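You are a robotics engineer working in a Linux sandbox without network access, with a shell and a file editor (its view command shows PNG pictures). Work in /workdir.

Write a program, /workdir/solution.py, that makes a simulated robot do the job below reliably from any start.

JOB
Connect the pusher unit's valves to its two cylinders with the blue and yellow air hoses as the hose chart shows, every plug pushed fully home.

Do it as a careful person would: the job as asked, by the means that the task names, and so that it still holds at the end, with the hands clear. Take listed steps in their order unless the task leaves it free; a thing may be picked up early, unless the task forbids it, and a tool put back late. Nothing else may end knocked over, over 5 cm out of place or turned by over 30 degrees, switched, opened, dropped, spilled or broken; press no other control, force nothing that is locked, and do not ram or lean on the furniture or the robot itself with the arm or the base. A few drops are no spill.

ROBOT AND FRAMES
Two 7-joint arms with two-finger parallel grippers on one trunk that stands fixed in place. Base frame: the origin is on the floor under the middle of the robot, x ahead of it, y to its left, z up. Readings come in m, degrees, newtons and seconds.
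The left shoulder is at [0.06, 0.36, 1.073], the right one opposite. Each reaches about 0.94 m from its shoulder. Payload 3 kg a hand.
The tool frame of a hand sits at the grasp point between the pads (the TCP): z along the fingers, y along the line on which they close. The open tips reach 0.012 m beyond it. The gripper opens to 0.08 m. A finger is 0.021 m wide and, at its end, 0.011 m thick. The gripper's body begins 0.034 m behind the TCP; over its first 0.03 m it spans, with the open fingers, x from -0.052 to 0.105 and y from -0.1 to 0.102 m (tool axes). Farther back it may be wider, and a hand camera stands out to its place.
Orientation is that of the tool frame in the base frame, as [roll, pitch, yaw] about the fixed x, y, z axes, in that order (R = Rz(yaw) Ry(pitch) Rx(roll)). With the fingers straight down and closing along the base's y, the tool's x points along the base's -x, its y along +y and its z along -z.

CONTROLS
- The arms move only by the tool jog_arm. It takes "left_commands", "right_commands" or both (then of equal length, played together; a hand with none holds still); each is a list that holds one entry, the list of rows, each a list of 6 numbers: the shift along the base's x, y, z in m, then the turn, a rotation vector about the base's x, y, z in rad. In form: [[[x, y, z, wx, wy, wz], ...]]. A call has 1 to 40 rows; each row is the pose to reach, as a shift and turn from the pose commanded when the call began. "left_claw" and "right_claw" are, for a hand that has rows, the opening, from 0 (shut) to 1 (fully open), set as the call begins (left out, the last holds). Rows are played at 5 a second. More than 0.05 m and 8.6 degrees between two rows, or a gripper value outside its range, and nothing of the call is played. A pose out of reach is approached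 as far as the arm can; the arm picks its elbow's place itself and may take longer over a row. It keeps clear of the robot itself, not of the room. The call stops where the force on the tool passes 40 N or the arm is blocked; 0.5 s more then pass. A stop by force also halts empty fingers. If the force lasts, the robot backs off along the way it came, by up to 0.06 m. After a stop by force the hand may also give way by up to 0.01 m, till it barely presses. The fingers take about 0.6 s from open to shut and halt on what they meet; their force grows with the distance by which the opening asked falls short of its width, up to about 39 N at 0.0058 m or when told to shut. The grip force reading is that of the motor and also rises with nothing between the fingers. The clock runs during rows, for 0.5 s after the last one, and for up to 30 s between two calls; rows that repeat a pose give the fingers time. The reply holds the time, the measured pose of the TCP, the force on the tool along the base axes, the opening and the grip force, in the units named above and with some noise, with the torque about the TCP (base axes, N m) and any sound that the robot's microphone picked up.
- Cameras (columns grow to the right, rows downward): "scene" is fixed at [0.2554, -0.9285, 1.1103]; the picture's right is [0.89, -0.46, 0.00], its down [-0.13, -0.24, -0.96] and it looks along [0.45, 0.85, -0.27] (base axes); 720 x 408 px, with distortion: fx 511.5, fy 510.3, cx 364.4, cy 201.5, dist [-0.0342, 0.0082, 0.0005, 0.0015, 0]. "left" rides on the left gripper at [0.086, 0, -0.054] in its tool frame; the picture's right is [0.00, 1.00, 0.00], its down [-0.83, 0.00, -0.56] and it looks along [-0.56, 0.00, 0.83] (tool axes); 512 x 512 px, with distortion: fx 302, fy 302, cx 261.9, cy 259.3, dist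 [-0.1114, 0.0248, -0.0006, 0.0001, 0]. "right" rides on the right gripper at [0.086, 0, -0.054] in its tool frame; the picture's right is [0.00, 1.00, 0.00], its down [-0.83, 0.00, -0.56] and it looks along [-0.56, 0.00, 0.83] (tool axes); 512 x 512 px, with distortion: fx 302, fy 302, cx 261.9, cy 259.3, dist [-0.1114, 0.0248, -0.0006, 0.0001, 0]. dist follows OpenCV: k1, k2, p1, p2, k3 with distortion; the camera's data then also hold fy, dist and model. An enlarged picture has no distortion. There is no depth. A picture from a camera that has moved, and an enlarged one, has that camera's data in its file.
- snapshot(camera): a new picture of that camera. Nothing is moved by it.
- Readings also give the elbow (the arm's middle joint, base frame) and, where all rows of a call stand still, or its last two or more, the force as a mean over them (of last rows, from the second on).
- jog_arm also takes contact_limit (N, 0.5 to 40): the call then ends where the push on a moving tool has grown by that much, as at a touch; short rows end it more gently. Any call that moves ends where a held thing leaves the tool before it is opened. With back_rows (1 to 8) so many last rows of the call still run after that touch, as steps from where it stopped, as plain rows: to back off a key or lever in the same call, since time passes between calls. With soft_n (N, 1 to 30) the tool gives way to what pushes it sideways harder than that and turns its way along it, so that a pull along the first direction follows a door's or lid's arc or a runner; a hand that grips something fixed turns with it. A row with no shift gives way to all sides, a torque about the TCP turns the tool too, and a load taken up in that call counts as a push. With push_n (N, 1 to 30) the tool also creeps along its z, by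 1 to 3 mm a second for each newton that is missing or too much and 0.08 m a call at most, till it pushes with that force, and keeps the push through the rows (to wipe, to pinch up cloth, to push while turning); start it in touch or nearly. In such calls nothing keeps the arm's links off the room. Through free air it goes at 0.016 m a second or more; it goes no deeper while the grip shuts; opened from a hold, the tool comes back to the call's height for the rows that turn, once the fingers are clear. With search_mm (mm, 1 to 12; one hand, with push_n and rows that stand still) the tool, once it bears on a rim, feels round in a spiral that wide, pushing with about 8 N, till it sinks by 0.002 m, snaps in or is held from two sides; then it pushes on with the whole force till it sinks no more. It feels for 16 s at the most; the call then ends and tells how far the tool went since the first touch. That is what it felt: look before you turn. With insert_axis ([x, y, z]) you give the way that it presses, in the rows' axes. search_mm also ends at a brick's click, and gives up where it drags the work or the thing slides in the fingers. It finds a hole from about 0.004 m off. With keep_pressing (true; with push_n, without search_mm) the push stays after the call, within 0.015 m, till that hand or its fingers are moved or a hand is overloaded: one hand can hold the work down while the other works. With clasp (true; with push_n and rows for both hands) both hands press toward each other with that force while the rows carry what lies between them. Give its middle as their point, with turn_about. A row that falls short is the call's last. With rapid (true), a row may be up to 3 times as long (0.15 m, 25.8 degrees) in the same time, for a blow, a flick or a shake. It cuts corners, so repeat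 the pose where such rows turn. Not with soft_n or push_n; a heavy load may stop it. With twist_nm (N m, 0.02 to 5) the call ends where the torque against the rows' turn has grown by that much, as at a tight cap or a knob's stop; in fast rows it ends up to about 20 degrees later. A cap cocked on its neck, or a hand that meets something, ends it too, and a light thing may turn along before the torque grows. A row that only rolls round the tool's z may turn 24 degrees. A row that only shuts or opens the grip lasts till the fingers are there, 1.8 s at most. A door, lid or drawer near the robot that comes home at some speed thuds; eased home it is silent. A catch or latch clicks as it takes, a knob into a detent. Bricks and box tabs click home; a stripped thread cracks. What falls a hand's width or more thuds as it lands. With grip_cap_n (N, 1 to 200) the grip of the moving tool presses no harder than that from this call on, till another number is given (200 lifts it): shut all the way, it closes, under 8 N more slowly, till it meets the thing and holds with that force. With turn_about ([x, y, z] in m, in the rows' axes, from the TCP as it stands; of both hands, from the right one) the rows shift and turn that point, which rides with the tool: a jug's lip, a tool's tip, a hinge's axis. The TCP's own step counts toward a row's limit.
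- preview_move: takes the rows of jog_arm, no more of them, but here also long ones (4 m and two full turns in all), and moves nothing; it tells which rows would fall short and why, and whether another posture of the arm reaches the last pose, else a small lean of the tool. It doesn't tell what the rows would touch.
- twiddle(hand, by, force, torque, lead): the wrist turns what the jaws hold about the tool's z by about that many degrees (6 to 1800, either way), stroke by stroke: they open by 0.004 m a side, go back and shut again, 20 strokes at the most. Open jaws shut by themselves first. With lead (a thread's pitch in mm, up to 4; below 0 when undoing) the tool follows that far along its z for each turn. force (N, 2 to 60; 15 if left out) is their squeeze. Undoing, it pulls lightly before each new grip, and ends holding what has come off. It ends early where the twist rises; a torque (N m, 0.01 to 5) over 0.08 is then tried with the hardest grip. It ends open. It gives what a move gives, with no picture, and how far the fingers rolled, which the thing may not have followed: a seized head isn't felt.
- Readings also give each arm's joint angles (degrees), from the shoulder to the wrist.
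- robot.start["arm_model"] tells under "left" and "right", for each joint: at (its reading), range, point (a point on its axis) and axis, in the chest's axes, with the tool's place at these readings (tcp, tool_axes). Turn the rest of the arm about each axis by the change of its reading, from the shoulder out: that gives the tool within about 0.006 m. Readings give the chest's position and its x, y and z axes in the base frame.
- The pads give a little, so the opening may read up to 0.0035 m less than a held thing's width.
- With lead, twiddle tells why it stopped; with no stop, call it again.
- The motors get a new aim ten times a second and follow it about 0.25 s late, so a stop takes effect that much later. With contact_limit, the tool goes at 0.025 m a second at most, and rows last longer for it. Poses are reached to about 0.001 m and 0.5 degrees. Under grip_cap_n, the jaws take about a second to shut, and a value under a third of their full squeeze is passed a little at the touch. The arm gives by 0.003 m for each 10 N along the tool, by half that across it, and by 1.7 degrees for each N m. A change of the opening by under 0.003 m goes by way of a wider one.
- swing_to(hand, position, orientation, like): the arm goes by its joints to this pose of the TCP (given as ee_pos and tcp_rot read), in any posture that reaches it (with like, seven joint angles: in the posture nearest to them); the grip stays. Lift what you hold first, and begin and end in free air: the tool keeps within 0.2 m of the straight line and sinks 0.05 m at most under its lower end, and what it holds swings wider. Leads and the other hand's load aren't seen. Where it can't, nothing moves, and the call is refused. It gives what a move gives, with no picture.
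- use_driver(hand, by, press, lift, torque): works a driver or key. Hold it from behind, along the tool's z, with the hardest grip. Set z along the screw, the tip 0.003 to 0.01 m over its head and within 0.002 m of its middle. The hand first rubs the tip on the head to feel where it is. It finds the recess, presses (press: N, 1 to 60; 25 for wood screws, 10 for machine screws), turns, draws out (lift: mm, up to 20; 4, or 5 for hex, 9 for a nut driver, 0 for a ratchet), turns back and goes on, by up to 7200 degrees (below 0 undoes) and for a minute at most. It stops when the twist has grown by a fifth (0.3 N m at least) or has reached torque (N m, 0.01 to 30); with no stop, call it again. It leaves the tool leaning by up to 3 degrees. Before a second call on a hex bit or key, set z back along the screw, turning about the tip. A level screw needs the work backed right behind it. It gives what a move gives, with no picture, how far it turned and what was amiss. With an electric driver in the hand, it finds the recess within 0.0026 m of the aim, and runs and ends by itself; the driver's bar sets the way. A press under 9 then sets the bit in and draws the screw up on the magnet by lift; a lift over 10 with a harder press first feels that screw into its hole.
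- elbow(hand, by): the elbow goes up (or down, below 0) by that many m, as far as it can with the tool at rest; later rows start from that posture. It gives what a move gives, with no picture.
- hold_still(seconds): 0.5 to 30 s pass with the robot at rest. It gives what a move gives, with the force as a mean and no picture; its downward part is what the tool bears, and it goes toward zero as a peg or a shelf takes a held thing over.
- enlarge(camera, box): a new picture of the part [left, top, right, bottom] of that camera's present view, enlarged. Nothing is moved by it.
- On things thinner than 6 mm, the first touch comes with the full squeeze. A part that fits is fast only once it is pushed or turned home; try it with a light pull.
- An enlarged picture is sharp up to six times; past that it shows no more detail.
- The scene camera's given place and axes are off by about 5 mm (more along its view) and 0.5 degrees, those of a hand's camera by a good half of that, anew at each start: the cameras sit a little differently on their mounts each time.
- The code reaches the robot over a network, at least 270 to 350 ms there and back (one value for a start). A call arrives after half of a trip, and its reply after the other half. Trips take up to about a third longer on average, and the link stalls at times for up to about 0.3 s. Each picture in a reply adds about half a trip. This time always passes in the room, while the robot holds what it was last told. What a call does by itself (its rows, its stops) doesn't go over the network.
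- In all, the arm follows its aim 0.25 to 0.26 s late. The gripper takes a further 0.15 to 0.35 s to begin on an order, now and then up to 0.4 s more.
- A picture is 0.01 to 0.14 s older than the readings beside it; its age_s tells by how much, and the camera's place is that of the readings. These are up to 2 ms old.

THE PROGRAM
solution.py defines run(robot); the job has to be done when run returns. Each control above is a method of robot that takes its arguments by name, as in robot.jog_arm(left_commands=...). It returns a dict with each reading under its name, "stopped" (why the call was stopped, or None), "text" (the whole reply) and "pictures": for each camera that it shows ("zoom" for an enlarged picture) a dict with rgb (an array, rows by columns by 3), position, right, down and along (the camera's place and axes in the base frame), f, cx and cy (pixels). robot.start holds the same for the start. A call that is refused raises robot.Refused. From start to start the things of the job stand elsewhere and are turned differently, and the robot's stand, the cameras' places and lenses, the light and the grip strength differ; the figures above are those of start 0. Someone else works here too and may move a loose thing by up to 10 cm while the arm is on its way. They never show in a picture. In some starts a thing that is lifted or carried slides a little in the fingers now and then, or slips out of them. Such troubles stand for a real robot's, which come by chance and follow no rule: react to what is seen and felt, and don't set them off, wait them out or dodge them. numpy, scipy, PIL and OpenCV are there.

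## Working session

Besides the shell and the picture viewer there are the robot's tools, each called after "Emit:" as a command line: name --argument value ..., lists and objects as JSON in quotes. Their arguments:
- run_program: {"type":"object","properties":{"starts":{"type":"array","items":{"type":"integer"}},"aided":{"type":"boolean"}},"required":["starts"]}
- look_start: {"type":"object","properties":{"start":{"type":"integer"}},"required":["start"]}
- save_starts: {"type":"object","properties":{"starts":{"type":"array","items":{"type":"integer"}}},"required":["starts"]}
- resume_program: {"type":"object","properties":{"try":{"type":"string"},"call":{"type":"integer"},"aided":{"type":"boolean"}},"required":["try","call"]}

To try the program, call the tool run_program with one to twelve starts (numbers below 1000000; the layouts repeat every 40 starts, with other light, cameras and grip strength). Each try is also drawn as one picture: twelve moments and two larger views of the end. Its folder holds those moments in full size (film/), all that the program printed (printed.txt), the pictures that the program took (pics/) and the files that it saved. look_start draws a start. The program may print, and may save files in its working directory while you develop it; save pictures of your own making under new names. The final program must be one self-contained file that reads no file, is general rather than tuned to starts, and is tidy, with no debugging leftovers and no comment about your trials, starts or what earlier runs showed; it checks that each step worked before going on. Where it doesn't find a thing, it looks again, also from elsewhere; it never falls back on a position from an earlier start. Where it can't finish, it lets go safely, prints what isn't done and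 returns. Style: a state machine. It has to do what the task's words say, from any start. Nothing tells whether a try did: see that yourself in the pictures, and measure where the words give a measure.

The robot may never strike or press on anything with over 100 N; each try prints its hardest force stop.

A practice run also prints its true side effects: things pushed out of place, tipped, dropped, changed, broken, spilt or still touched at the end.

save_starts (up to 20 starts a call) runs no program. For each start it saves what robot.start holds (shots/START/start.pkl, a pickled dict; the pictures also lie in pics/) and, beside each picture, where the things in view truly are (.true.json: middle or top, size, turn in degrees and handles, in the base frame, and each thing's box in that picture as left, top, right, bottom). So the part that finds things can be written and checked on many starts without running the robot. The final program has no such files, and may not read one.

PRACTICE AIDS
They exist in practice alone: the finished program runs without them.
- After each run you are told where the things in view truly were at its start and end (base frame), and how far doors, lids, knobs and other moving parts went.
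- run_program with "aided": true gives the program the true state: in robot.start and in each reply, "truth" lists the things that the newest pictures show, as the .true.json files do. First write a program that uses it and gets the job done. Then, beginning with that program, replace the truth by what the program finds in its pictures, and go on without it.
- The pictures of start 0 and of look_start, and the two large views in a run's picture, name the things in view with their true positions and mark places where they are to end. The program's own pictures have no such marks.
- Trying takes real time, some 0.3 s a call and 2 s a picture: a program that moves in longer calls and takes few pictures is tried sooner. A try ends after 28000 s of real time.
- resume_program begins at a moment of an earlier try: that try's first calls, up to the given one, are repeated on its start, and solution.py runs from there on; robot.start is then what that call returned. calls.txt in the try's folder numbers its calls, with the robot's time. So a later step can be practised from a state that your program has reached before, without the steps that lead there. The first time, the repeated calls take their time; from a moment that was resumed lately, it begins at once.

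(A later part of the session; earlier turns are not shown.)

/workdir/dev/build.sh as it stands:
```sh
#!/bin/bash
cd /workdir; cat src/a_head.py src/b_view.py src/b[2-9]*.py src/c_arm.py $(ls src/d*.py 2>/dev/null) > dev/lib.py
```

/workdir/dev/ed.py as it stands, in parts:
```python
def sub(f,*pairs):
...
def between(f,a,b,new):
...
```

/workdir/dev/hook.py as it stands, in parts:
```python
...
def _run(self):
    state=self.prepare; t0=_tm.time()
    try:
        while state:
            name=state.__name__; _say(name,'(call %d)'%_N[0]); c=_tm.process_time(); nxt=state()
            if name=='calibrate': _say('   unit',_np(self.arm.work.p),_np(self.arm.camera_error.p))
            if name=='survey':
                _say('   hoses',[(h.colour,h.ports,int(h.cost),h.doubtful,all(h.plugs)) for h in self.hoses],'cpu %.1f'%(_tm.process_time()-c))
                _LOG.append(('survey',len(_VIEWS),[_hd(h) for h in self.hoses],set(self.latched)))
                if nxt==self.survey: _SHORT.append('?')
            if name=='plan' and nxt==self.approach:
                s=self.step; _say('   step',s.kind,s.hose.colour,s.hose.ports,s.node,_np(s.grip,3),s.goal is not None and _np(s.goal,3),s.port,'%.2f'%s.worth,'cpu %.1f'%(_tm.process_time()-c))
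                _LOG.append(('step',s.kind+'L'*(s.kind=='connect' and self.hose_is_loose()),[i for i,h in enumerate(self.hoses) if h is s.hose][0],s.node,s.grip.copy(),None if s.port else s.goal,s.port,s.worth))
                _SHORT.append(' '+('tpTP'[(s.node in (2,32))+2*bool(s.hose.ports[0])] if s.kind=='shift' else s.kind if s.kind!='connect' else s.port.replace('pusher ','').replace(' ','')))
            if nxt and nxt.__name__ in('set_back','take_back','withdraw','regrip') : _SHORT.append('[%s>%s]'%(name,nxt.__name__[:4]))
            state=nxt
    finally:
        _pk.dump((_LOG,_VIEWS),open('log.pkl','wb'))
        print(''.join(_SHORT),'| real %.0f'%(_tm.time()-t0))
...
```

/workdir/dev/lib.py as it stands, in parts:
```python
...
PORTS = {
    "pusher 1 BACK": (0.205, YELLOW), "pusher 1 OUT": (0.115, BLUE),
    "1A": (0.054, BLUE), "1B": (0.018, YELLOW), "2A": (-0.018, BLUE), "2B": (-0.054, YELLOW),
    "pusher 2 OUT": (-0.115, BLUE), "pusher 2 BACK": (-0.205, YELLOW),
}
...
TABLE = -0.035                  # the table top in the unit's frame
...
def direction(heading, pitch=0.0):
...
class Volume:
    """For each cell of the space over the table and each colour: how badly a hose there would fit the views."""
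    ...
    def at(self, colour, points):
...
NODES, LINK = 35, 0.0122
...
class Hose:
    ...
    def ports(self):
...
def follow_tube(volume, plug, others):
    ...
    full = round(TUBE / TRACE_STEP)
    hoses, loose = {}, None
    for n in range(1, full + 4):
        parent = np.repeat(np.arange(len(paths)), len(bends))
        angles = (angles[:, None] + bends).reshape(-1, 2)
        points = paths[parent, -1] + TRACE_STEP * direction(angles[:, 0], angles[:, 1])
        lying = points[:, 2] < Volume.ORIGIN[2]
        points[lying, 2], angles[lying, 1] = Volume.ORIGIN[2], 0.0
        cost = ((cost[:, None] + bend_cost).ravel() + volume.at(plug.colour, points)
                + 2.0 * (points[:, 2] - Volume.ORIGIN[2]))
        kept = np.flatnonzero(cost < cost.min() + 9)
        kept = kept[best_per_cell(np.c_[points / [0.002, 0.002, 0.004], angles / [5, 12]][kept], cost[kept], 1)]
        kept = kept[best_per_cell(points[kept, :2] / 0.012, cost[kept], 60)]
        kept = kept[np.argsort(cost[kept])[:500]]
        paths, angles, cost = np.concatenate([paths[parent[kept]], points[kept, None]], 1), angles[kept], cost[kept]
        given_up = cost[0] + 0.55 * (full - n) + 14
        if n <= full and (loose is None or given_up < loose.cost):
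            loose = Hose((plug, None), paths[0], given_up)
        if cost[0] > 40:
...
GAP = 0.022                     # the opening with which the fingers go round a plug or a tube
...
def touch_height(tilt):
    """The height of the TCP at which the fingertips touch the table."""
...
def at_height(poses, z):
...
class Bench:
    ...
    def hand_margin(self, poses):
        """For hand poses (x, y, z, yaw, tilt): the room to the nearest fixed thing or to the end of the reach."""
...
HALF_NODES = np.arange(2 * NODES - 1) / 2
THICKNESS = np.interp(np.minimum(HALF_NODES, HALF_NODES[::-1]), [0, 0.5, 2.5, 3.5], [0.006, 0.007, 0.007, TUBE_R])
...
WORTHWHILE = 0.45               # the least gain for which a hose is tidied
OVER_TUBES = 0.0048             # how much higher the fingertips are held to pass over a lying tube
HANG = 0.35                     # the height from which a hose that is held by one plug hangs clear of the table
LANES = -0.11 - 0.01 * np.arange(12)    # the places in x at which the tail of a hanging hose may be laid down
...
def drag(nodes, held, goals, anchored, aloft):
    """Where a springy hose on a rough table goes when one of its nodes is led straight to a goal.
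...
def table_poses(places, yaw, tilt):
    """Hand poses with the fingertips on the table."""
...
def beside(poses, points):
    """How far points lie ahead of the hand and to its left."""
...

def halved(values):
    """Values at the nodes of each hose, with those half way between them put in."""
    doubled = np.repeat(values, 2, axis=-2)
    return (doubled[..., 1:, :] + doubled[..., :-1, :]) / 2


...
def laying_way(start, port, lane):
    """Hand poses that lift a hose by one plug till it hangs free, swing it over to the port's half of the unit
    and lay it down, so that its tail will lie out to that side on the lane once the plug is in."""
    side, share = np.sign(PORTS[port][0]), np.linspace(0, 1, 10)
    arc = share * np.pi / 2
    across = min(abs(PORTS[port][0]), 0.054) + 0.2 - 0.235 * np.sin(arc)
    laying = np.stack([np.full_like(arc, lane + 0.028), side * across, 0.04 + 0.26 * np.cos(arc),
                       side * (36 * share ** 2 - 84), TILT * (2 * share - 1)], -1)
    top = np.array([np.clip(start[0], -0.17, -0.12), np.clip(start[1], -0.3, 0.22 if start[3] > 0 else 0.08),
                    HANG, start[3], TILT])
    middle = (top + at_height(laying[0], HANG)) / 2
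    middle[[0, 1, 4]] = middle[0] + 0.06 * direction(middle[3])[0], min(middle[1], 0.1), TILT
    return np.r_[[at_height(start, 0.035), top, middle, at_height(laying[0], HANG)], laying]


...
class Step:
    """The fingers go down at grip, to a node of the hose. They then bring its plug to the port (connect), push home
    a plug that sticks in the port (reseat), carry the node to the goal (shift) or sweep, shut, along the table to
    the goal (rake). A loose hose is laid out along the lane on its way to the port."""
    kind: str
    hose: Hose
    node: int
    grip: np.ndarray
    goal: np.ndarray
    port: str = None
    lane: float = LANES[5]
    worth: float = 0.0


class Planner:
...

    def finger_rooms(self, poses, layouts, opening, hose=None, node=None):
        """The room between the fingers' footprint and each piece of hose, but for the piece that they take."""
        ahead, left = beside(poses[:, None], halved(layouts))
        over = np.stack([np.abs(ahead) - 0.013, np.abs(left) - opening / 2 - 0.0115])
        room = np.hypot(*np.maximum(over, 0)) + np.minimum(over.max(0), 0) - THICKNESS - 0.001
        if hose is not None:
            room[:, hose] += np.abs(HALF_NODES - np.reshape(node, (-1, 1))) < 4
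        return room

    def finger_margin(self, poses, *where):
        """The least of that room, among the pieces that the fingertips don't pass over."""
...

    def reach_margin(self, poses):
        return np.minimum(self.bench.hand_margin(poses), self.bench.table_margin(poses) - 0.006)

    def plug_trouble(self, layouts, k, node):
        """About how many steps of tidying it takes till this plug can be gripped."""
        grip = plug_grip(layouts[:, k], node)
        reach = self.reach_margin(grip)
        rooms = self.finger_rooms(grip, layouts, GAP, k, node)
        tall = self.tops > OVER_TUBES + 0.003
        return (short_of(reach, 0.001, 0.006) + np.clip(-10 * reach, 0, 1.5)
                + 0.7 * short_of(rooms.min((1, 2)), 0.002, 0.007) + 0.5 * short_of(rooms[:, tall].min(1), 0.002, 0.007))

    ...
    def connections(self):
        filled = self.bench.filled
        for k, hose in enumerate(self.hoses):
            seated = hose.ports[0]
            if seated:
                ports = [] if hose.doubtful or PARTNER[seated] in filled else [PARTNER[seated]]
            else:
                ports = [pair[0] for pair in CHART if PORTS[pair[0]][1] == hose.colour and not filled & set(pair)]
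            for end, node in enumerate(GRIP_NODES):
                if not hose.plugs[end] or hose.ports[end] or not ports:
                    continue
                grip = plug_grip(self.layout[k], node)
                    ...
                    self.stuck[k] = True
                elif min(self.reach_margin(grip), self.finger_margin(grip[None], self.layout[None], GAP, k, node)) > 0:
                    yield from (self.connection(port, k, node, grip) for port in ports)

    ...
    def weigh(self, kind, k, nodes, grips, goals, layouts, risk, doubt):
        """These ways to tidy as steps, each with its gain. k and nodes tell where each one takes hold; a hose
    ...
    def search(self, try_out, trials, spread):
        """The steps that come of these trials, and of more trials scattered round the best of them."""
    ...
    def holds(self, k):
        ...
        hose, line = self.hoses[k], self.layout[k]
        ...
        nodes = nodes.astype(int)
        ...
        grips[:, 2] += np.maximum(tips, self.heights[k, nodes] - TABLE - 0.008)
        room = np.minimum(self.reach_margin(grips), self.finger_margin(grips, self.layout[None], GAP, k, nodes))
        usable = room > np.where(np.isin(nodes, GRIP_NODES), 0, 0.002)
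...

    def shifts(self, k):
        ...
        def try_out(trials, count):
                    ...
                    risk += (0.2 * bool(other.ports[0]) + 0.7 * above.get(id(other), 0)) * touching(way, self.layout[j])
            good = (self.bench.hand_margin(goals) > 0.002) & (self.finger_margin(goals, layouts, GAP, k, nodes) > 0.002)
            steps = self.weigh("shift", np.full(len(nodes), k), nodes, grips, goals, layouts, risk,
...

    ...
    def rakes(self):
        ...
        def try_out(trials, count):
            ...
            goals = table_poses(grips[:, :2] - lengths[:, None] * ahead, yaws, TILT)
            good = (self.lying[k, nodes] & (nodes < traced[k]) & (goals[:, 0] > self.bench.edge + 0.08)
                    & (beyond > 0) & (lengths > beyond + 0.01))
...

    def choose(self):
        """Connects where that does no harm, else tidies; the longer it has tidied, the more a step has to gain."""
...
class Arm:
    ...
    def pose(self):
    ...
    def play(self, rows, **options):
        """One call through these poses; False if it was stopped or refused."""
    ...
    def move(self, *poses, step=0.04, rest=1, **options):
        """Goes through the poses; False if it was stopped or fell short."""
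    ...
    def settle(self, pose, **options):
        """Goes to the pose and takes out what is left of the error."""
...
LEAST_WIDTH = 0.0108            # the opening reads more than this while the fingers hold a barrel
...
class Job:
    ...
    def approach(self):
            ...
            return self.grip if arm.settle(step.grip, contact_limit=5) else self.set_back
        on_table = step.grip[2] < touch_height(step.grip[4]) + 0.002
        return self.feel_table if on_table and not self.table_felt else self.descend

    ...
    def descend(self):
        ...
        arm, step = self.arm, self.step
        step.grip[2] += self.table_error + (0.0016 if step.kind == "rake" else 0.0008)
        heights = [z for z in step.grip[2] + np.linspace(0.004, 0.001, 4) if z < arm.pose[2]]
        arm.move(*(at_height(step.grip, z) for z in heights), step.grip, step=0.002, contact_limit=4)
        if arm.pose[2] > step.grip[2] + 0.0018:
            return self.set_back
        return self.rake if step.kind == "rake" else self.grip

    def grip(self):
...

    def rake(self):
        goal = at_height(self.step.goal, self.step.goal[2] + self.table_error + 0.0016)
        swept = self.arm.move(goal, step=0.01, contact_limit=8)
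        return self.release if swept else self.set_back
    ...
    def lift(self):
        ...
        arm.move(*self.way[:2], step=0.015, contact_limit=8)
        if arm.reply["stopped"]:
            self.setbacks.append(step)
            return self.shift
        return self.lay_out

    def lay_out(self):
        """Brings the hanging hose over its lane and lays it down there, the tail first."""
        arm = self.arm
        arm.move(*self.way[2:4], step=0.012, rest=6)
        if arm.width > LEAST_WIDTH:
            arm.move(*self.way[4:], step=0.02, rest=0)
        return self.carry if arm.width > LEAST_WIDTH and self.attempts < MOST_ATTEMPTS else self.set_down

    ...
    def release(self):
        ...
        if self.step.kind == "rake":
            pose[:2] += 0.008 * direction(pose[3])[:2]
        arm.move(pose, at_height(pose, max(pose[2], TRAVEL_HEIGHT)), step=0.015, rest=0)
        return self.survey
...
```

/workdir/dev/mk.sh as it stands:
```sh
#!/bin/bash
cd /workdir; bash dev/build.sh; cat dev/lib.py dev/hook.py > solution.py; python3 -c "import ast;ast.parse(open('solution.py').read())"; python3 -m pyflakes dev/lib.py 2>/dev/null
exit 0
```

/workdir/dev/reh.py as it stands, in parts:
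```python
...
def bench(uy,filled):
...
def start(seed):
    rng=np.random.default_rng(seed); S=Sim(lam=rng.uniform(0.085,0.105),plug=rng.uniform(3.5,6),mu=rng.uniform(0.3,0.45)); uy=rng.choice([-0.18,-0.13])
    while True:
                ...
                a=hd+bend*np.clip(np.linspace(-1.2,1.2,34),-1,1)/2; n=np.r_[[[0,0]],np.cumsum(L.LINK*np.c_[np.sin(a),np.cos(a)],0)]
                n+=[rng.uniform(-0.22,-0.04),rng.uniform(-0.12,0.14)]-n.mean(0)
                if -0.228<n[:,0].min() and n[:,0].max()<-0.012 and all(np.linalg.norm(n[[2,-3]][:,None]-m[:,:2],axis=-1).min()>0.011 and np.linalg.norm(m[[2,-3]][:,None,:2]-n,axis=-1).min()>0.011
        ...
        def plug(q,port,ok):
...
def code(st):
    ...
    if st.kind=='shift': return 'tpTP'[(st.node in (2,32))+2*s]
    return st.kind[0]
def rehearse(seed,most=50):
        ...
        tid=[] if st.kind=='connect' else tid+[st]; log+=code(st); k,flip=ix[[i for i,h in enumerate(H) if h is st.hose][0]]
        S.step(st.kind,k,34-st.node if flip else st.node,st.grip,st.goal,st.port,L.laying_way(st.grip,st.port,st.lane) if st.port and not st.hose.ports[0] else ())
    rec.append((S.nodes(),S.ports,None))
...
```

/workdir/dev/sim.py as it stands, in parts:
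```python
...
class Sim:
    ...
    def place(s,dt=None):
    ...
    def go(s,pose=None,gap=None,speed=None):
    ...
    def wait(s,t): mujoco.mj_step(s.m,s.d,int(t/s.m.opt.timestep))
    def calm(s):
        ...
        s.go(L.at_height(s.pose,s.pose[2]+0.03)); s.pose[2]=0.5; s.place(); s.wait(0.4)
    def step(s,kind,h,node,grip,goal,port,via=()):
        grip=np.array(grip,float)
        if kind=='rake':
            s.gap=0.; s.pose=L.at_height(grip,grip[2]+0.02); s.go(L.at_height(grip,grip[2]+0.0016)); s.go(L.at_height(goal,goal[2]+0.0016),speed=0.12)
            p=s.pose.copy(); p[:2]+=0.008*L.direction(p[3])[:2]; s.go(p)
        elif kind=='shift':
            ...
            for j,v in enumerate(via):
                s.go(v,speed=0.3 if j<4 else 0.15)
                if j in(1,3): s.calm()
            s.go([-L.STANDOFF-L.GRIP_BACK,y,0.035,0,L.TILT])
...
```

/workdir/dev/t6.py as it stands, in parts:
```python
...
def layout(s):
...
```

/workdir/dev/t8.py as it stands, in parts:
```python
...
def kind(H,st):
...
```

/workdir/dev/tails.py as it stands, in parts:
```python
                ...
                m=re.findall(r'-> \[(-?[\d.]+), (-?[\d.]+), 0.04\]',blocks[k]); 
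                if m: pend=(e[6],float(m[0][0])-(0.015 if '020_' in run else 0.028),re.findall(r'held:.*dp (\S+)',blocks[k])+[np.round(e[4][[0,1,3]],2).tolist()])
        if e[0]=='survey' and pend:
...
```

```bash
cd /workdir && cp -r src src_021 && python3 - <<'E'
import sys; sys.path.insert(0,'dev')
from ed import *
sub('src/b2_hoses.py',
("""        cost = ((cost[:, None] + bend_cost).ravel() + volume.at(plug.colour, points)
                + 2.0 * (points[:, 2] - Volume.ORIGIN[2]))
""","""        height = points[:, 2] - Volume.ORIGIN[2]
        cost = ((cost[:, None] + bend_cost).ravel() + volume.at(plug.colour, points)
                + 2.0 * height + (0.0 if plug.port else np.minimum(12 * height, 0.06)))
"""))
sub('src/b4_plan.py',
("HANG = 0.35  ","HANG = 0.37  "),
("""    across = min(abs(PORTS[port][0]), 0.054) + 0.2 - 0.235 * np.sin(arc)
    laying = np.stack([np.full_like(arc, lane + 0.028), side * across, 0.04 + 0.26 * np.cos(arc),
""","""    across = min(abs(PORTS[port][0]), 0.054) + 0.21 - 0.255 * np.sin(arc)
    laying = np.stack([np.full_like(arc, lane + 0.025), side * across, 0.04 + 0.25 * np.cos(arc),
"""),
("""    return np.r_[[at_height(start, 0.035), top, middle, at_height(laying[0], HANG)], laying]""",
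"""    return np.r_[[at_height(start, 0.035), top, middle, at_height(laying[0], HANG), at_height(laying[0], 0.325)], laying]"""),
("""    def reach_margin(self, poses):""",'''    def tip_rooms(self, poses):
        """For each hose: its room beside the shut, tilted fingertips, whose raised front edge may overhang it."""
        ahead, left = beside(poses[:, None], halved(self.layout))
        up = np.minimum(self.tops - THICKNESS, 0.012) + TABLE - poses[:, 2, None, None] - SKIM
        tilt = np.radians(poses[:, 4, None, None])
        across, down = ahead * np.cos(tilt) + up * np.sin(tilt), ahead * np.sin(tilt) - up * np.cos(tilt)
        return (box_distance(np.abs(across) - 0.0105, np.abs(left) - 0.0125, down - 0.012) - THICKNESS).min(2)

    def reach_margin(self, poses):'''),
("""        over = np.stack([np.abs(ahead) - 0.013, np.abs(left) - opening / 2 - 0.0115])
        room = np.hypot(*np.maximum(over, 0)) + np.minimum(over.max(0), 0) - THICKNESS - 0.001
""","""        room = box_distance(np.abs(ahead) - 0.013, np.abs(left) - GAP / 2 - 0.0115) - THICKNESS - 0.001
"""),
("def finger_rooms(self, poses, layouts, opening, hose=None, node=None):","def finger_rooms(self, poses, layouts, hose, node):"),
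("""        if hose is not None:
            room[:, hose] += np.abs(HALF_NODES - np.reshape(node, (-1, 1))) < 4
""","""        room[:, hose] += np.abs(HALF_NODES - np.reshape(node, (-1, 1))) < 4
"""),
("""def halved(values):""",'''def box_distance(*overhangs):
    """The distance from a box, below zero within it, given how far a point lies beyond it along each axis."""
    overhangs = np.stack(overhangs)
    return np.linalg.norm(np.maximum(overhangs, 0), axis=0) + np.minimum(overhangs.max(0), 0)


def halved(values):'''),
("rooms = self.finger_rooms(grip, layouts, GAP, k, node)","rooms = self.finger_rooms(grip, layouts, k, node)"),
("self.finger_margin(grip[None], self.layout[None], GAP, k, node)","self.finger_margin(grip[None], self.layout[None], k, node)"),
("self.finger_margin(grips, self.layout[None], GAP, k, nodes)","self.finger_margin(grips, self.layout[None], k, nodes)"),
("self.finger_margin(goals, layouts, GAP, k, nodes)","self.finger_margin(goals, layouts, k, nodes)"),
("OVER_TUBES = 0.0048 ","SKIM = 0.0016                   # how far above the table the fingertips sweep\nOVER_TUBES = 0.0048 "),
("""    the goal (rake). A loose hose is laid out along the lane on its way to the port.\"\"\"""",
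"""    the goal (rake), after wiping the tube clear of whatever lies close behind it (wipe). A loose hose is laid out
    along the lane on its way to the port.\"\"\""""),
)
between('src/b4_plan.py',"            good = (self.lying[k, nodes] & (nodes < traced[k])","    def choose(self):",'''            good = (self.lying[k, nodes] & (nodes < traced[k]) & (goals[:, 0] > self.bench.edge + 0.06)
                    & (beyond > -0.004) & (lengths > beyond + 0.015))
            rooms = self.tip_rooms(grips)
            own = np.arange(len(self.hoses)) == k[:, None]
            tight, room = (rooms[own] < 0.002), np.where(own, 1, rooms).min(1)
            good &= (room > -0.001) & ~(tight & (beyond > 0.011))
            good[good] = self.bench.hand_margin(np.linspace(grips[good], goals[good], 6)).min(0) > 0
            risk = 150 * np.maximum(0.003 - room, 0) + tight * (0.15 + 15 * (0.011 - beyond))
            trials, k, nodes, grips, goals, lengths, risk, tight = (
                values[good][:count] for values in (trials, k, nodes, grips, goals, lengths, risk, tight))
            if not len(trials):
                return trials, []
            layouts = np.repeat(self.layout[None], len(k), 0)
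            for j, line in enumerate(self.layout):
                ahead, left = beside(grips, line)
                swept = (np.abs(left) < 0.0125) & (ahead < 0.006 * (k == j)[:, None] - 0.001)
                depth = np.where(swept, ahead + lengths[:, None] + 0.009, -1)
                hit = np.flatnonzero(depth.max(1) > 0)
                if all(self.ports[j]):
                    risk[hit] += 1.5
                elif len(hit):
                    held = depth[hit].argmax(1)
                    ends = line[held] - depth[hit, held, None] * direction(grips[hit, 3])[:, :2]
                    layouts[hit, j] = drag(line, held, ends, bool(self.ports[j][0]), 0)
                    risk[hit] += np.where((held > 3) & (held < NODES - 4) & self.lying[j, held], 0.1, 1.5)
            steps = self.weigh("rake", k, nodes, grips, goals, layouts, risk, 0.25)
            for step, wipe in zip(steps, tight):
                step.wipe = wipe
            return trials, steps

        hoses = self.rng.choice([k for k, ends in enumerate(self.ports) if not all(ends)], 3000)
        sweeps = self.rng.uniform((4, -0.004, -35, 0.03), (NODES - 4, 0.024, 35, 0.16), (len(hoses), 4))
        sweeps[::2, 2] *= 0.1
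        return self.search(try_out, np.c_[hoses, sweeps], (0, 2, 0.002, 5, 0.015))

''')
sub('src/b4_plan.py',("    worth: float = 0.0\n","    worth: float = 0.0\n    wipe: bool = False\n"),
("""    the goal (rake), after wiping the tube clear of whatever lies close behind it (wipe). A loose hose is laid out
    along the lane on its way to the port.""","""    the goal (rake). A loose hose is laid out along the lane on its way to the port. wipe: the fingers have to
    roll the tube clear of what lies behind it before they can rake it."""))
sub('src/d_job.py',
("""        on_table = step.grip[2] < touch_height(step.grip[4]) + 0.002
""","""        on_table = step.grip[2] < touch_height(step.grip[4]) + 0.002 and not step.wipe
"""),
("""        step.grip[2] += self.table_error + (0.0016 if step.kind == "rake" else 0.0008)
        heights = [z for z in step.grip[2] + np.linspace(0.004, 0.001, 4) if z < arm.pose[2]]
        arm.move(*(at_height(step.grip, z) for z in heights), step.grip, step=0.002, contact_limit=4)
        if arm.pose[2] > step.grip[2] + 0.0018:
            return self.set_back
""","""        low = step.grip[2] + self.table_error + (SKIM if step.kind == "rake" else 0.0008)
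        heights = [z for z in low + np.linspace(0.004, 0.001, 4) if z < arm.pose[2]] + [low]
        arm.move(*(at_height(step.grip, z) for z in heights), step=0.002, contact_limit=4)
        if step.wipe and arm.pose[2] < low + 0.008:
            return self.wipe
        if arm.pose[2] > low + 0.0018:
            return self.set_back
"""),
("""    def rake(self):
        goal = at_height(self.step.goal, self.step.goal[2] + self.table_error + 0.0016)
""",'''    def wipe(self):
        """Rolls the tube out from under the fingertips, so that they can come down behind it."""
        arm, step = self.arm, self.step
        back = np.r_[-0.002 * direction(step.grip[3]), 0, 0]
        arm.play([arm.pose + k * back for k in range(1, 16)], push_n=3)
        step.wipe = False
        above = at_height(step.grip, step.grip[2] + 0.017)
        if arm.move(at_height(arm.pose, above[2]), step=0.01, rest=0) and arm.settle(above, contact_limit=6):
            return self.descend
        return self.set_back

    def rake(self):
        goal = at_height(self.step.goal, self.step.goal[2] + self.table_error + SKIM)
'''),
("""            pose[:2] += 0.008 * direction(pose[3])[:2]
""","""            pose[:3] += 0.01 * direction(pose[3], 35)
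"""),
("""        if arm.reply["stopped"]:
            self.setbacks.append(step)
            return self.shift
        return self.lay_out
""","""        if arm.width < 0.002:
            return self.set_back
        if arm.reply["stopped"]:
            self.setbacks.append(step)
            return self.shift
        return self.lay_out
"""),
("""        arm.move(*self.way[2:4], step=0.012, rest=6)
        if arm.width > LEAST_WIDTH:
            arm.move(*self.way[4:], step=0.02, rest=0)
""","""        for poses, step in ((self.way[2:5], 0.012), (self.way[5:6], 0.0006), (self.way[6:], 0.02)):
            if arm.width > LEAST_WIDTH:
                arm.move(*poses, step=step, rest=0)
"""),
('''        """Brings the hanging hose over its lane and lays it down there, the tail first."""''',
'''        """Brings the hanging hose over its lane and lays it down there, the tail first. The tail touches down so
        slowly that the table stops its swinging."""'''),
)
E
bash dev/build.sh; python3 -m pyflakes dev/lib.py; python3 - <<'E'
import sys; sys.path.insert(0,'/workdir/dev')
from reh import *
B=bench(-0.18,[])
for t in (27,22):
  for y in (0.25,0.205,0.16,0.115,0.085,0.054,0.036,0,-0.16):
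    xs=np.arange(-0.04,0,0.0005); P=L.table_poses(np.c_[xs,0*xs+y],0,t); m=B.hand_margin(P); print(t,y,'%.4f'%xs[m>0].max(),end=' | ')
  print()
E
```

```text
27 0.25 -0.0165 | 27 0.205 -0.0165 | 27 0.16 -0.0165 | 27 0.115 -0.0165 | 27 0.085 -0.0165 | 27 0.054 -0.0165 | 27 0.036 -0.0165 | 27 0 -0.0165 | 27 -0.16 -0.0165 | 
22 0.25 -0.0205 | 22 0.205 -0.0205 | 22 0.16 -0.0205 | 22 0.115 -0.0205 | 22 0.085 -0.0205 | 22 0.054 -0.0205 | 22 0.036 -0.0205 | 22 0 -0.0205 | 22 -0.16 -0.0205 | 
python3.13: No module named pyflakes
```

```bash
cd /workdir && python3 - <<'E'
import sys; sys.path.insert(0,'dev')
from ed import *
sub('src/d_job.py',("if arm.move(at_height(arm.pose, above[2]), step=0.01, rest=0) and","if arm.move(at_height(arm.pose, above[2] + 0.006), step=0.01, rest=0) and"))
sub('dev/sim.py',
("""    def step(s,kind,h,node,grip,goal,port,via=()):
        grip=np.array(grip,float)
        if kind=='rake':
""","""    def press(s,grip):
        s.gap=0.; s.pose=L.at_height(grip,grip[2]+0.01); s.place(); F=[s.m.body('f0').geomadr[0],s.m.body('f1').geomadr[0]]; back=0
        for _ in range(900):
            c=s.d.contact; on=np.isin(c.geom,F).any(1) if s.d.ncon else []; pen=-c.dist[on].min() if np.any(on) else 0
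            p=s.pose.copy(); p[2]=max(p[2]+(-0.0001 if pen<0.0002 else 0.00003),grip[2])
            if back or pen>=0.0002 or p[2]<=grip[2]: p[:2]-=0.0001*L.direction(p[3])[:2]; back+=0.0001
            s.go(p)
            if back>0.026: break
        s.go(L.at_height(s.pose,grip[2]+0.02)); s.wait(0.2)
    def step(s,kind,h,node,grip,goal,port,via=(),wipe=False):
        grip=np.array(grip,float)
        if kind=='rake':
            if wipe: s.press(grip)
"""),
("p=s.pose.copy(); p[:2]+=0.008*L.direction(p[3])[:2]; s.go(p)","p=s.pose.copy(); p[:3]+=0.01*L.direction(p[3],35); s.go(p)"),
("""                s.go(v,speed=0.3 if j<4 else 0.15)
                if j in(1,3): s.calm()""","""                s.go(v,speed=0.3 if j<5 else 0.04 if j==5 else 0.15)
                if j in(1,4): s.calm()"""))
sub('dev/reh.py',("if st.port and not st.hose.ports[0] else ())","if st.port and not st.hose.ports[0] else (),st.wipe)"),
("    return st.kind[0]","    return 'w' if st.wipe else st.kind[0]"),
("S=Sim(lam=rng.uniform(0.085,0.105),plug=rng.uniform(3.5,6),mu=rng.uniform(0.3,0.45))","S=Sim(lam=rng.uniform(0.085,0.105)+0.015*(seed>=100),plug=rng.uniform(3.5,6),mu=rng.uniform(0.3,0.45)+0.2*(seed>=100),muf=0.7+0.5*(seed>=100))"),
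("n+=[rng.uniform(-0.22,-0.04),","n+=[rng.uniform(-0.22,-0.04 if seed<100 else -0.015),"))
sub('dev/tails.py',("(0.015 if '020_' in run else 0.028)","(0.015 if '020_' in run else 0.028 if '021_' in run else 0.025)"))
sub('dev/hook.py',("else s.kind if s.kind!='connect'","else 'wipe' if s.wipe else s.kind if s.kind!='connect'"))
E
sed -i 's/; python3 -m pyflakes.*$//' dev/mk.sh; bash dev/mk.sh; for s in 49 55 34; do (OMP_NUM_THREADS=1 timeout 500 python3 dev/reh.py v3 $s $((s+1)) &) ; done; sleep 200; pgrep -f reh.py | wc -l
```

```text
49 ok 10 rL2L2L2pL(2)2
v3 ok 1 of 1 fell 0 steps 50/90/max [10. 10. 10.] mean 10.0 plan cpu/step 1.0 t 78
55 ok 11 rprLL22L2L(2)2
v3 ok 1 of 1 fell 0 steps 50/90/max [11. 11. 11.] mean 11.0 plan cpu/step 1.4 t 87
34 ok 12 rpL2L2pL(2)r2L2
v3 ok 1 of 1 fell 0 steps 50/90/max [12. 12. 12.] mean 12.0 plan cpu/step 1.6 t 112
0
```

Emit:
run_program --starts '[34,18,23,26,28,29,8,4]'

```text
start 34: the program ran to its end; ended at 932 s after 301 calls; force stops 0; side effects: none; picture: runs/025_start34/film.png
truly, at the start (base frame, m): blue air hose middle [0.704, -0.267, 0.743]; blue hose plug middle [0.75, -0.081, 0.747], turned 166.0 degrees; blue hose plug middle [0.66, -0.454, 0.747], turned -14.0 degrees; yellow air hose middle [0.597, -0.148, 0.743]; yellow hose plug middle [0.621, 0.042, 0.747], turned 173.0 degrees; yellow hose plug middle [0.575, -0.339, 0.747], turned -7.0 degrees; blue air hose middle [0.675, -0.135, 0.743]; blue hose plug middle [0.684, 0.057, 0.747], turned 178.0 degrees; blue hose plug middle [0.668, -0.326, 0.747], turned -2.0 degrees; yellow air hose middle [0.771, -0.126, 0.743]; yellow hose plug middle [0.773, 0.066, 0.747], turned 180.0 degrees; yellow hose plug middle [0.771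, -0.318, 0.747], turned 0.0 degrees; guide pillar middle [0.7, 0.225, 0.784], turned 0.0 degrees; guide pillar middle [0.75, 0.225, 0.784], turned 0.0 degrees; guide pillar middle [0.8, 0.225, 0.784], turned 0.0 degrees; thick guide pillar middle [0.85, 0.225, 0.784], turned 0.0 degrees
truly, at the end (base frame, m): blue air hose middle [0.688, -0.244, 0.758]; blue hose plug middle [0.787, -0.295, 0.776], turned 89.0 degrees; blue hose plug middle [0.787, -0.198, 0.776], turned 91.0 degrees; yellow air hose middle [0.692, -0.311, 0.757]; yellow hose plug middle [0.787, -0.385, 0.776], turned 88.0 degrees; yellow hose plug middle [0.787, -0.234, 0.776], turned 92.0 degrees; blue air hose middle [0.687, -0.097, 0.76]; blue hose plug middle [0.787, -0.065, 0.776], turned -90.0 degrees; blue hose plug middle [0.787, -0.126, 0.776], turned -90.0 degrees; yellow air hose middle [0.696, -0.069, 0.759]; yellow hose plug middle [0.787, 0.025, 0.776], turned -90.0 degrees; yellow hose plug middle [0.787, -0.162, 0.776], turned -90.0 degrees; bronze filter middle [0.705, -0.62, 0.757], turned 0.0 degrees; bronze filter middle [0.755, -0.62, 0.757], turned 0.0 degrees; bronze filter middle [0.805, -0.62, 0.757], turned 0.0 degrees; pick head body middle [0.625, -0.78, 0.769], turned -84.0 degrees
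Done: 1A to pusher 1 OUT.
Done: 1B to pusher 1 BACK.
Done: 2A to pusher 2 OUT.
Done: 2B to pusher 2 BACK.
 p wipe 2B 2BACK p 1B 1BACK 2A 2OUT 1A 1OUT | real 1184

start 18: the program ran to its end; ended at 895 s after 289 calls; force stops 0; side effects: none; picture: runs/025_start18/film.png
truly, at the start (base frame, m): blue air hose middle [0.585, -0.063, 0.743]; blue hose plug middle [0.599, 0.129, 0.747], turned 176.0 degrees; blue hose plug middle [0.573, -0.254, 0.747], turned -4.0 degrees; yellow air hose middle [0.767, -0.15, 0.743]; yellow hose plug middle [0.772, 0.042, 0.747], turned 179.0 degrees; yellow hose plug middle [0.764, -0.342, 0.747], turned -1.0 degrees; blue air hose middle [0.675, -0.215, 0.743]; blue hose plug middle [0.676, -0.023, 0.747], turned -180.0 degrees; blue hose plug middle [0.676, -0.407, 0.747], turned 0.0 degrees; yellow air hose middle [0.746, -0.258, 0.743]; yellow hose plug middle [0.728, -0.067, 0.747], turned -174.0 degrees; yellow hose plug middle [0.766, -0.449, 0.747], turned 6.0 degrees; guide pillar middle [0.7, 0.225, 0.784], turned 0.0 degrees; guide pillar middle [0.75, 0.225, 0.784], turned 0.0 degrees; guide pillar middle [0.8, 0.225, 0.784], turned 0.0 degrees; thick guide pillar middle [0.85, 0.225, 0.784], turned 0.0 degrees
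truly, at the end (base frame, m): blue air hose middle [0.687, -0.096, 0.758]; blue hose plug middle [0.787, -0.065, 0.776], turned -88.0 degrees; blue hose plug middle [0.787, -0.126, 0.776], turned 91.0 degrees; yellow air hose middle [0.691, -0.307, 0.762]; yellow hose plug middle [0.787, -0.385, 0.776], turned -102.0 degrees; yellow hose plug middle [0.787, -0.234, 0.776], turned -92.0 degrees; blue air hose middle [0.688, -0.245, 0.756]; blue hose plug middle [0.787, -0.295, 0.776], turned 83.0 degrees; blue hose plug middle [0.787, -0.198, 0.776], turned -103.0 degrees; yellow air hose middle [0.696, -0.07, 0.758]; yellow hose plug middle [0.787, 0.025, 0.776], turned -90.0 degrees; yellow hose plug middle [0.787, -0.162, 0.776], turned -90.0 degrees; bronze filter middle [0.705, -0.62, 0.757], turned 0.0 degrees; bronze filter middle [0.755, -0.62, 0.757], turned 0.0 degrees; bronze filter middle [0.805, -0.62, 0.757], turned 0.0 degrees
Done: 1A to pusher 1 OUT.
Done: 1B to pusher 1 BACK.
Done: 2A to pusher 2 OUT.
Done: 2B to pusher 2 BACK.
 wipe 2A 2OUT 1B 1A wipe 1OUT 2B 2BACK 1BACK | real 1184

start 23: the program ran to its end; ended at 1017 s after 320 calls; force stops 0; side effects: none; picture: runs/025_start23/film.png
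truly, at the start (base frame, m): blue air hose middle [0.708, -0.093, 0.744]; blue hose plug middle [0.661, 0.093, 0.747], turned -169.0 degrees; blue hose plug middle [0.766, -0.276, 0.747], turned 1.0 degrees; yellow air hose middle [0.651, -0.258, 0.743]; yellow hose plug middle [0.638, -0.067, 0.747], turned -176.0 degrees; yellow hose plug middle [0.665, -0.45, 0.747], turned 4.0 degrees; blue air hose middle [0.761, -0.255, 0.744]; blue hose plug middle [0.785, -0.066, 0.747], turned 168.0 degrees; blue hose plug middle [0.773, -0.446, 0.747], turned 7.0 degrees; yellow air hose middle [0.701, -0.073, 0.746]; yellow hose plug middle [0.737, 0.115, 0.747], turned -15.0 degrees; yellow hose plug middle [0.668, -0.262, 0.747], turned 171.0 degrees; guide pillar middle [0.7, 0.225, 0.784], turned 0.0 degrees; guide pillar middle [0.75, 0.225, 0.784], turned 0.0 degrees; cavity insert middle [0.62, 0.315, 0.752], turned 6.0 degrees; guide pillar middle [0.8, 0.225, 0.784], turned 0.0 degrees
truly, at the end (base frame, m): blue air hose middle [0.688, -0.243, 0.757]; blue hose plug middle [0.787, -0.198, 0.776], turned 84.0 degrees; blue hose plug middle [0.787, -0.295, 0.775], turned -101.0 degrees; yellow air hose middle [0.696, -0.068, 0.757]; yellow hose plug middle [0.787, -0.162, 0.776], turned 88.0 degrees; yellow hose plug middle [0.787, 0.025, 0.776], turned 92.0 degrees; blue air hose middle [0.687, -0.098, 0.758]; blue hose plug middle [0.787, -0.065, 0.776], turned -90.0 degrees; blue hose plug middle [0.787, -0.126, 0.776], turned -90.0 degrees; yellow air hose middle [0.693, -0.311, 0.758]; yellow hose plug middle [0.787, -0.385, 0.776], turned -89.0 degrees; yellow hose plug middle [0.787, -0.234, 0.776], turned -90.0 degrees; guide pillar middle [0.7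, 0.225, 0.784], turned 0.0 degrees; guide pillar middle [0.75, 0.225, 0.784], turned 0.0 degrees; guide pillar middle [0.8, 0.225, 0.784], turned 0.0 degrees; thick guide pillar middle [0.85, 0.225, 0.784], turned 0.0 degrees
Done: 1A to pusher 1 OUT.
Done: 1B to pusher 1 BACK.
Done: 2A to pusher 2 OUT.
Done: 2B to pusher 2 BACK.
 p 2B 2BACK p 1B 1BACK rake 1A p 1OUT 2A 2OUT | real 1182

start 26: the program ran to its end; ended at 907 s after 289 calls; force stops 0; side effects: none; picture: runs/025_start26/film.png
truly, at the start (base frame, m): blue air hose middle [0.585, -0.153, 0.743]; blue hose plug middle [0.581, 0.038, 0.747], turned -179.0 degrees; blue hose plug middle [0.591, -0.345, 0.747], turned 2.0 degrees; yellow air hose middle [0.648, -0.294, 0.743]; yellow hose plug middle [0.647, -0.102, 0.747], turned -179.0 degrees; yellow hose plug middle [0.651, -0.486, 0.747], turned 1.0 degrees; blue air hose middle [0.675, -0.078, 0.743]; blue hose plug middle [0.69, 0.113, 0.747], turned 176.0 degrees; blue hose plug middle [0.662, -0.27, 0.747], turned -4.0 degrees; yellow air hose middle [0.731, -0.116, 0.743]; yellow hose plug middle [0.731, 0.076, 0.747], turned -180.0 degrees; yellow hose plug middle [0.733, -0.308, 0.747], turned 0.0 degrees; guide pillar middle [0.7, 0.225, 0.784], turned 0.0 degrees; guide pillar middle [0.75, 0.225, 0.784], turned 0.0 degrees; cavity insert middle [0.62, 0.315, 0.752], turned 6.0 degrees; guide pillar middle [0.8, 0.225, 0.784], turned 0.0 degrees
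truly, at the end (base frame, m): blue air hose middle [0.689, -0.244, 0.757]; blue hose plug middle [0.787, -0.295, 0.776], turned 90.0 degrees; blue hose plug middle [0.787, -0.198, 0.776], turned 90.0 degrees; yellow air hose middle [0.694, -0.07, 0.762]; yellow hose plug middle [0.787, 0.025, 0.776], turned -89.0 degrees; yellow hose plug middle [0.787, -0.162, 0.776], turned -90.0 degrees; blue air hose middle [0.688, -0.094, 0.756]; blue hose plug middle [0.787, -0.126, 0.776], turned 30.0 degrees; blue hose plug middle [0.787, -0.065, 0.776], turned 93.0 degrees; yellow air hose middle [0.69, -0.307, 0.761]; yellow hose plug middle [0.787, -0.234, 0.776], turned -88.0 degrees; yellow hose plug middle [0.787, -0.385, 0.776], turned -91.0 degrees; guide pillar middle [0.7, 0.225, 0.784], turned 0.0 degrees; guide pillar middle [0.75, 0.225, 0.784], turned 0.0 degrees; guide pillar middle [0.8, 0.225, 0.784], turned 0.0 degrees; thick guide pillar middle [0.85, 0.225, 0.784], turned 0.0 degrees
Done: 1A to pusher 1 OUT.
Done: 1B to pusher 1 BACK.
Done: 2A to pusher 2 OUT.
Done: 2B to pusher 2 BACK.
 rake 1A 1OUT 1B 1BACK 2A 2OUT p? 2B 2BACK | real 1142

start 28: the program ran to its end; ended at 1123 s after 350 calls; force stops 0; side effects: none; picture: runs/025_start28/film.png
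truly, at the start (base frame, m): blue air hose middle [0.587, -0.222, 0.743]; blue hose plug middle [0.597, -0.03, 0.747], turned 177.0 degrees; blue hose plug middle [0.58, -0.414, 0.747], turned -3.0 degrees; yellow air hose middle [0.727, -0.02, 0.745]; yellow hose plug middle [0.772, 0.166, 0.747], turned -12.0 degrees; yellow hose plug middle [0.662, -0.2, 0.747], turned 161.0 degrees; blue air hose middle [0.706, -0.035, 0.743]; blue hose plug middle [0.655, 0.15, 0.747], turned -168.0 degrees; blue hose plug middle [0.786, -0.208, 0.747], turned 29.0 degrees; yellow air hose middle [0.658, -0.08, 0.743]; yellow hose plug middle [0.613, 0.105, 0.747], turned -174.0 degrees; yellow hose plug middle [0.75, -0.245, 0.747], turned 39.0 degrees; guide pillar middle [0.7, 0.275, 0.784], turned 0.0 degrees; guide pillar middle [0.75, 0.275, 0.784], turned 0.0 degrees; guide pillar middle [0.8, 0.275, 0.784], turned 0.0 degrees; thick guide pillar middle [0.85, 0.275, 0.784], turned 0.0 degrees
truly, at the end (base frame, m): blue air hose middle [0.689, -0.191, 0.757]; blue hose plug middle [0.787, -0.148, 0.776], turned 90.0 degrees; blue hose plug middle [0.787, -0.245, 0.776], turned -104.0 degrees; yellow air hose middle [0.69, -0.263, 0.766]; yellow hose plug middle [0.787, -0.335, 0.776], turned 90.0 degrees; yellow hose plug middle [0.787, -0.184, 0.776], turned 90.0 degrees; blue air hose middle [0.687, -0.048, 0.757]; blue hose plug middle [0.787, -0.076, 0.776], turned -88.0 degrees; blue hose plug middle [0.787, -0.015, 0.776], turned -99.0 degrees; yellow air hose middle [0.696, -0.019, 0.757]; yellow hose plug middle [0.787, -0.112, 0.776], turned 87.0 degrees; yellow hose plug middle [0.787, 0.075, 0.776], turned 91.0 degrees; bronze filter middle [0.705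, -0.57, 0.757], turned 0.0 degrees; bronze filter middle [0.755, -0.57, 0.757], turned 0.0 degrees; bronze filter middle [0.805, -0.57, 0.757], turned 0.0 degrees; pick head body middle [0.625, -0.73, 0.769], turned -84.0 degrees
Done: 1A to pusher 1 OUT.
Done: 1B to pusher 1 BACK.
Done: 2A to pusher 2 OUT.
Done: 2B to pusher 2 BACK.
 2A? T? T 2OUT? rake 2B 2BACK p 1B 1BACK 1A 1OUT | real 1389

start 29: the program ran to its end; ended at 939 s after 296 calls; force stops 0; side effects: none; picture: runs/025_start29/film.png
truly, at the start (base frame, m): blue air hose middle [0.597, -0.093, 0.743]; blue hose plug middle [0.597, 0.099, 0.747], turned -180.0 degrees; blue hose plug middle [0.599, -0.285, 0.747], turned 0.0 degrees; yellow air hose middle [0.74, -0.255, 0.744]; yellow hose plug middle [0.722, -0.065, 0.747], turned 9.0 degrees; yellow hose plug middle [0.73, -0.446, 0.747], turned 176.0 degrees; blue air hose middle [0.657, -0.05, 0.743]; blue hose plug middle [0.657, 0.142, 0.747], turned -180.0 degrees; blue hose plug middle [0.659, -0.242, 0.747], turned 0.0 degrees; yellow air hose middle [0.76, -0.102, 0.743]; yellow hose plug middle [0.77, 0.09, 0.747], turned 178.0 degrees; yellow hose plug middle [0.753, -0.293, 0.747], turned -2.0 degrees; guide pillar middle [0.7, 0.275, 0.784], turned 0.0 degrees; guide pillar middle [0.75, 0.275, 0.784], turned 0.0 degrees; guide pillar middle [0.8, 0.275, 0.784], turned 0.0 degrees; thick guide pillar middle [0.85, 0.275, 0.784], turned 0.0 degrees
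truly, at the end (base frame, m): blue air hose middle [0.688, -0.196, 0.756]; blue hose plug middle [0.787, -0.148, 0.776], turned 87.0 degrees; blue hose plug middle [0.787, -0.245, 0.776], turned -94.0 degrees; yellow air hose middle [0.695, -0.019, 0.763]; yellow hose plug middle [0.787, 0.075, 0.776], turned -91.0 degrees; yellow hose plug middle [0.787, -0.112, 0.776], turned -88.0 degrees; blue air hose middle [0.687, -0.044, 0.758]; blue hose plug middle [0.787, -0.015, 0.776], turned -91.0 degrees; blue hose plug middle [0.787, -0.076, 0.776], turned -90.0 degrees; yellow air hose middle [0.691, -0.257, 0.761]; yellow hose plug middle [0.787, -0.184, 0.776], turned -86.0 degrees; yellow hose plug middle [0.787, -0.335, 0.776], turned -92.0 degrees; bronze filter middle [0.705, -0.57, 0.757], turned 0.0 degrees; bronze filter middle [0.755, -0.57, 0.757], turned 0.0 degrees; bronze filter middle [0.805, -0.57, 0.757], turned 0.0 degrees
Done: 1A to pusher 1 OUT.
Done: 1B to pusher 1 BACK.
Done: 2A to pusher 2 OUT.
Done: 2B to pusher 2 BACK.
 p wipe 1A 1OUT 1B 2A 2OUT 1BACK 2B? 2BACK? | real 1192

start 8: the program ran to its end; ended at 924 s after 291 calls; force stops 0; side effects: none; picture: runs/025_start8/film.png
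truly, at the start (base frame, m): blue air hose middle [0.588, -0.161, 0.743]; blue hose plug middle [0.592, 0.031, 0.747], turned 179.0 degrees; blue hose plug middle [0.586, -0.353, 0.747], turned -1.0 degrees; yellow air hose middle [0.739, -0.278, 0.743]; yellow hose plug middle [0.788, -0.093, 0.747], turned 160.0 degrees; yellow hose plug middle [0.725, -0.468, 0.747], turned 1.0 degrees; blue air hose middle [0.648, -0.247, 0.743]; blue hose plug middle [0.674, -0.057, 0.747], turned 172.0 degrees; blue hose plug middle [0.623, -0.437, 0.747], turned -8.0 degrees; yellow air hose middle [0.742, -0.115, 0.745]; yellow hose plug middle [0.734, 0.075, 0.747], turned -4.0 degrees; yellow hose plug middle [0.787, -0.3, 0.747], turned -150.0 degrees; guide pillar middle [0.7, 0.225, 0.784], turned 0.0 degrees
truly, at the end (base frame, m): blue air hose middle [0.688, -0.099, 0.756]; blue hose plug middle [0.787, -0.065, 0.776], turned -89.0 degrees; blue hose plug middle [0.787, -0.126, 0.776], turned 90.0 degrees; yellow air hose middle [0.69, -0.307, 0.761]; yellow hose plug middle [0.787, -0.385, 0.776], turned 90.0 degrees; yellow hose plug middle [0.787, -0.234, 0.776], turned 95.0 degrees; blue air hose middle [0.688, -0.246, 0.757]; blue hose plug middle [0.787, -0.198, 0.776], turned 87.0 degrees; blue hose plug middle [0.787, -0.295, 0.776], turned -90.0 degrees; yellow air hose middle [0.695, -0.07, 0.761]; yellow hose plug middle [0.787, -0.162, 0.776], turned -87.0 degrees; yellow hose plug middle [0.787, 0.025, 0.776], turned 99.0 degrees; guide pillar middle [0.7, 0.225, 0.784], turned 0.0 degrees; guide pillar middle [0.75, 0.225, 0.784], turned 0.0 degrees; guide pillar middle [0.8, 0.225, 0.784], turned 0.0 degrees; thick guide pillar middle [0.85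, 0.225, 0.784], turned 0.0 degrees
Done: 1A to pusher 1 OUT.
Done: 1B to pusher 1 BACK.
Done: 2A to pusher 2 OUT.
Done: 2B to pusher 2 BACK.
 rake 2A 2OUT 1A 1OUT rake 2B 2BACK p 1B 1BACK? | real 1189

start 4: the program ran to its end; ended at 959 s after 309 calls; force stops 0; side effects: none; picture: runs/025_start4/film.png
truly, at the start (base frame, m): blue air hose middle [0.637, -0.288, 0.743]; blue hose plug middle [0.587, -0.103, 0.747], turned -165.0 degrees; blue hose plug middle [0.689, -0.473, 0.747], turned 15.0 degrees; yellow air hose middle [0.658, -0.111, 0.743]; yellow hose plug middle [0.672, 0.08, 0.747], turned 176.0 degrees; yellow hose plug middle [0.657, -0.303, 0.747], turned 3.0 degrees; blue air hose middle [0.7, -0.194, 0.746]; blue hose plug middle [0.789, -0.025, 0.747], turned 159.0 degrees; blue hose plug middle [0.587, -0.348, 0.747], turned -47.0 degrees; yellow air hose middle [0.703, -0.178, 0.745]; yellow hose plug middle [0.693, 0.013, 0.747], turned -177.0 degrees; yellow hose plug middle [0.719, -0.37, 0.747], turned 4.0 degrees; guide pillar middle [0.7, 0.225, 0.784], turned 0.0 degrees; cavity insert middle [0.62, 0.315, 0.752], turned 6.0 degrees
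truly, at the end (base frame, m): blue air hose middle [0.688, -0.248, 0.758]; blue hose plug middle [0.787, -0.295, 0.776], turned 87.0 degrees; blue hose plug middle [0.787, -0.198, 0.776], turned -89.0 degrees; yellow air hose middle [0.695, -0.071, 0.762]; yellow hose plug middle [0.787, -0.162, 0.776], turned -90.0 degrees; yellow hose plug middle [0.787, 0.025, 0.776], turned -97.0 degrees; blue air hose middle [0.687, -0.094, 0.757]; blue hose plug middle [0.787, -0.065, 0.776], turned -89.0 degrees; blue hose plug middle [0.787, -0.126, 0.776], turned -90.0 degrees; yellow air hose middle [0.692, -0.311, 0.757]; yellow hose plug middle [0.787, -0.385, 0.776], turned 89.0 degrees; yellow hose plug middle [0.787, -0.234, 0.776], turned 90.0 degrees; guide pillar middle [0.7, 0.225, 0.784], turned 0.0 degrees; guide pillar middle [0.75, 0.225, 0.784], turned 0.0 degrees; guide pillar middle [0.8, 0.225, 0.784], turned 0.0 degrees; cavity insert middle [0.62, 0.315, 0.752], turned 6.0 degrees
Done: 1A to pusher 1 OUT.
Done: 1B to pusher 1 BACK.
Done: 2A to pusher 2 OUT.
Done: 2B to pusher 2 BACK.
 rake p 2B 2BACK p 2A 2OUT 1A 1OUT 1B 1BACK? | real 1218
```

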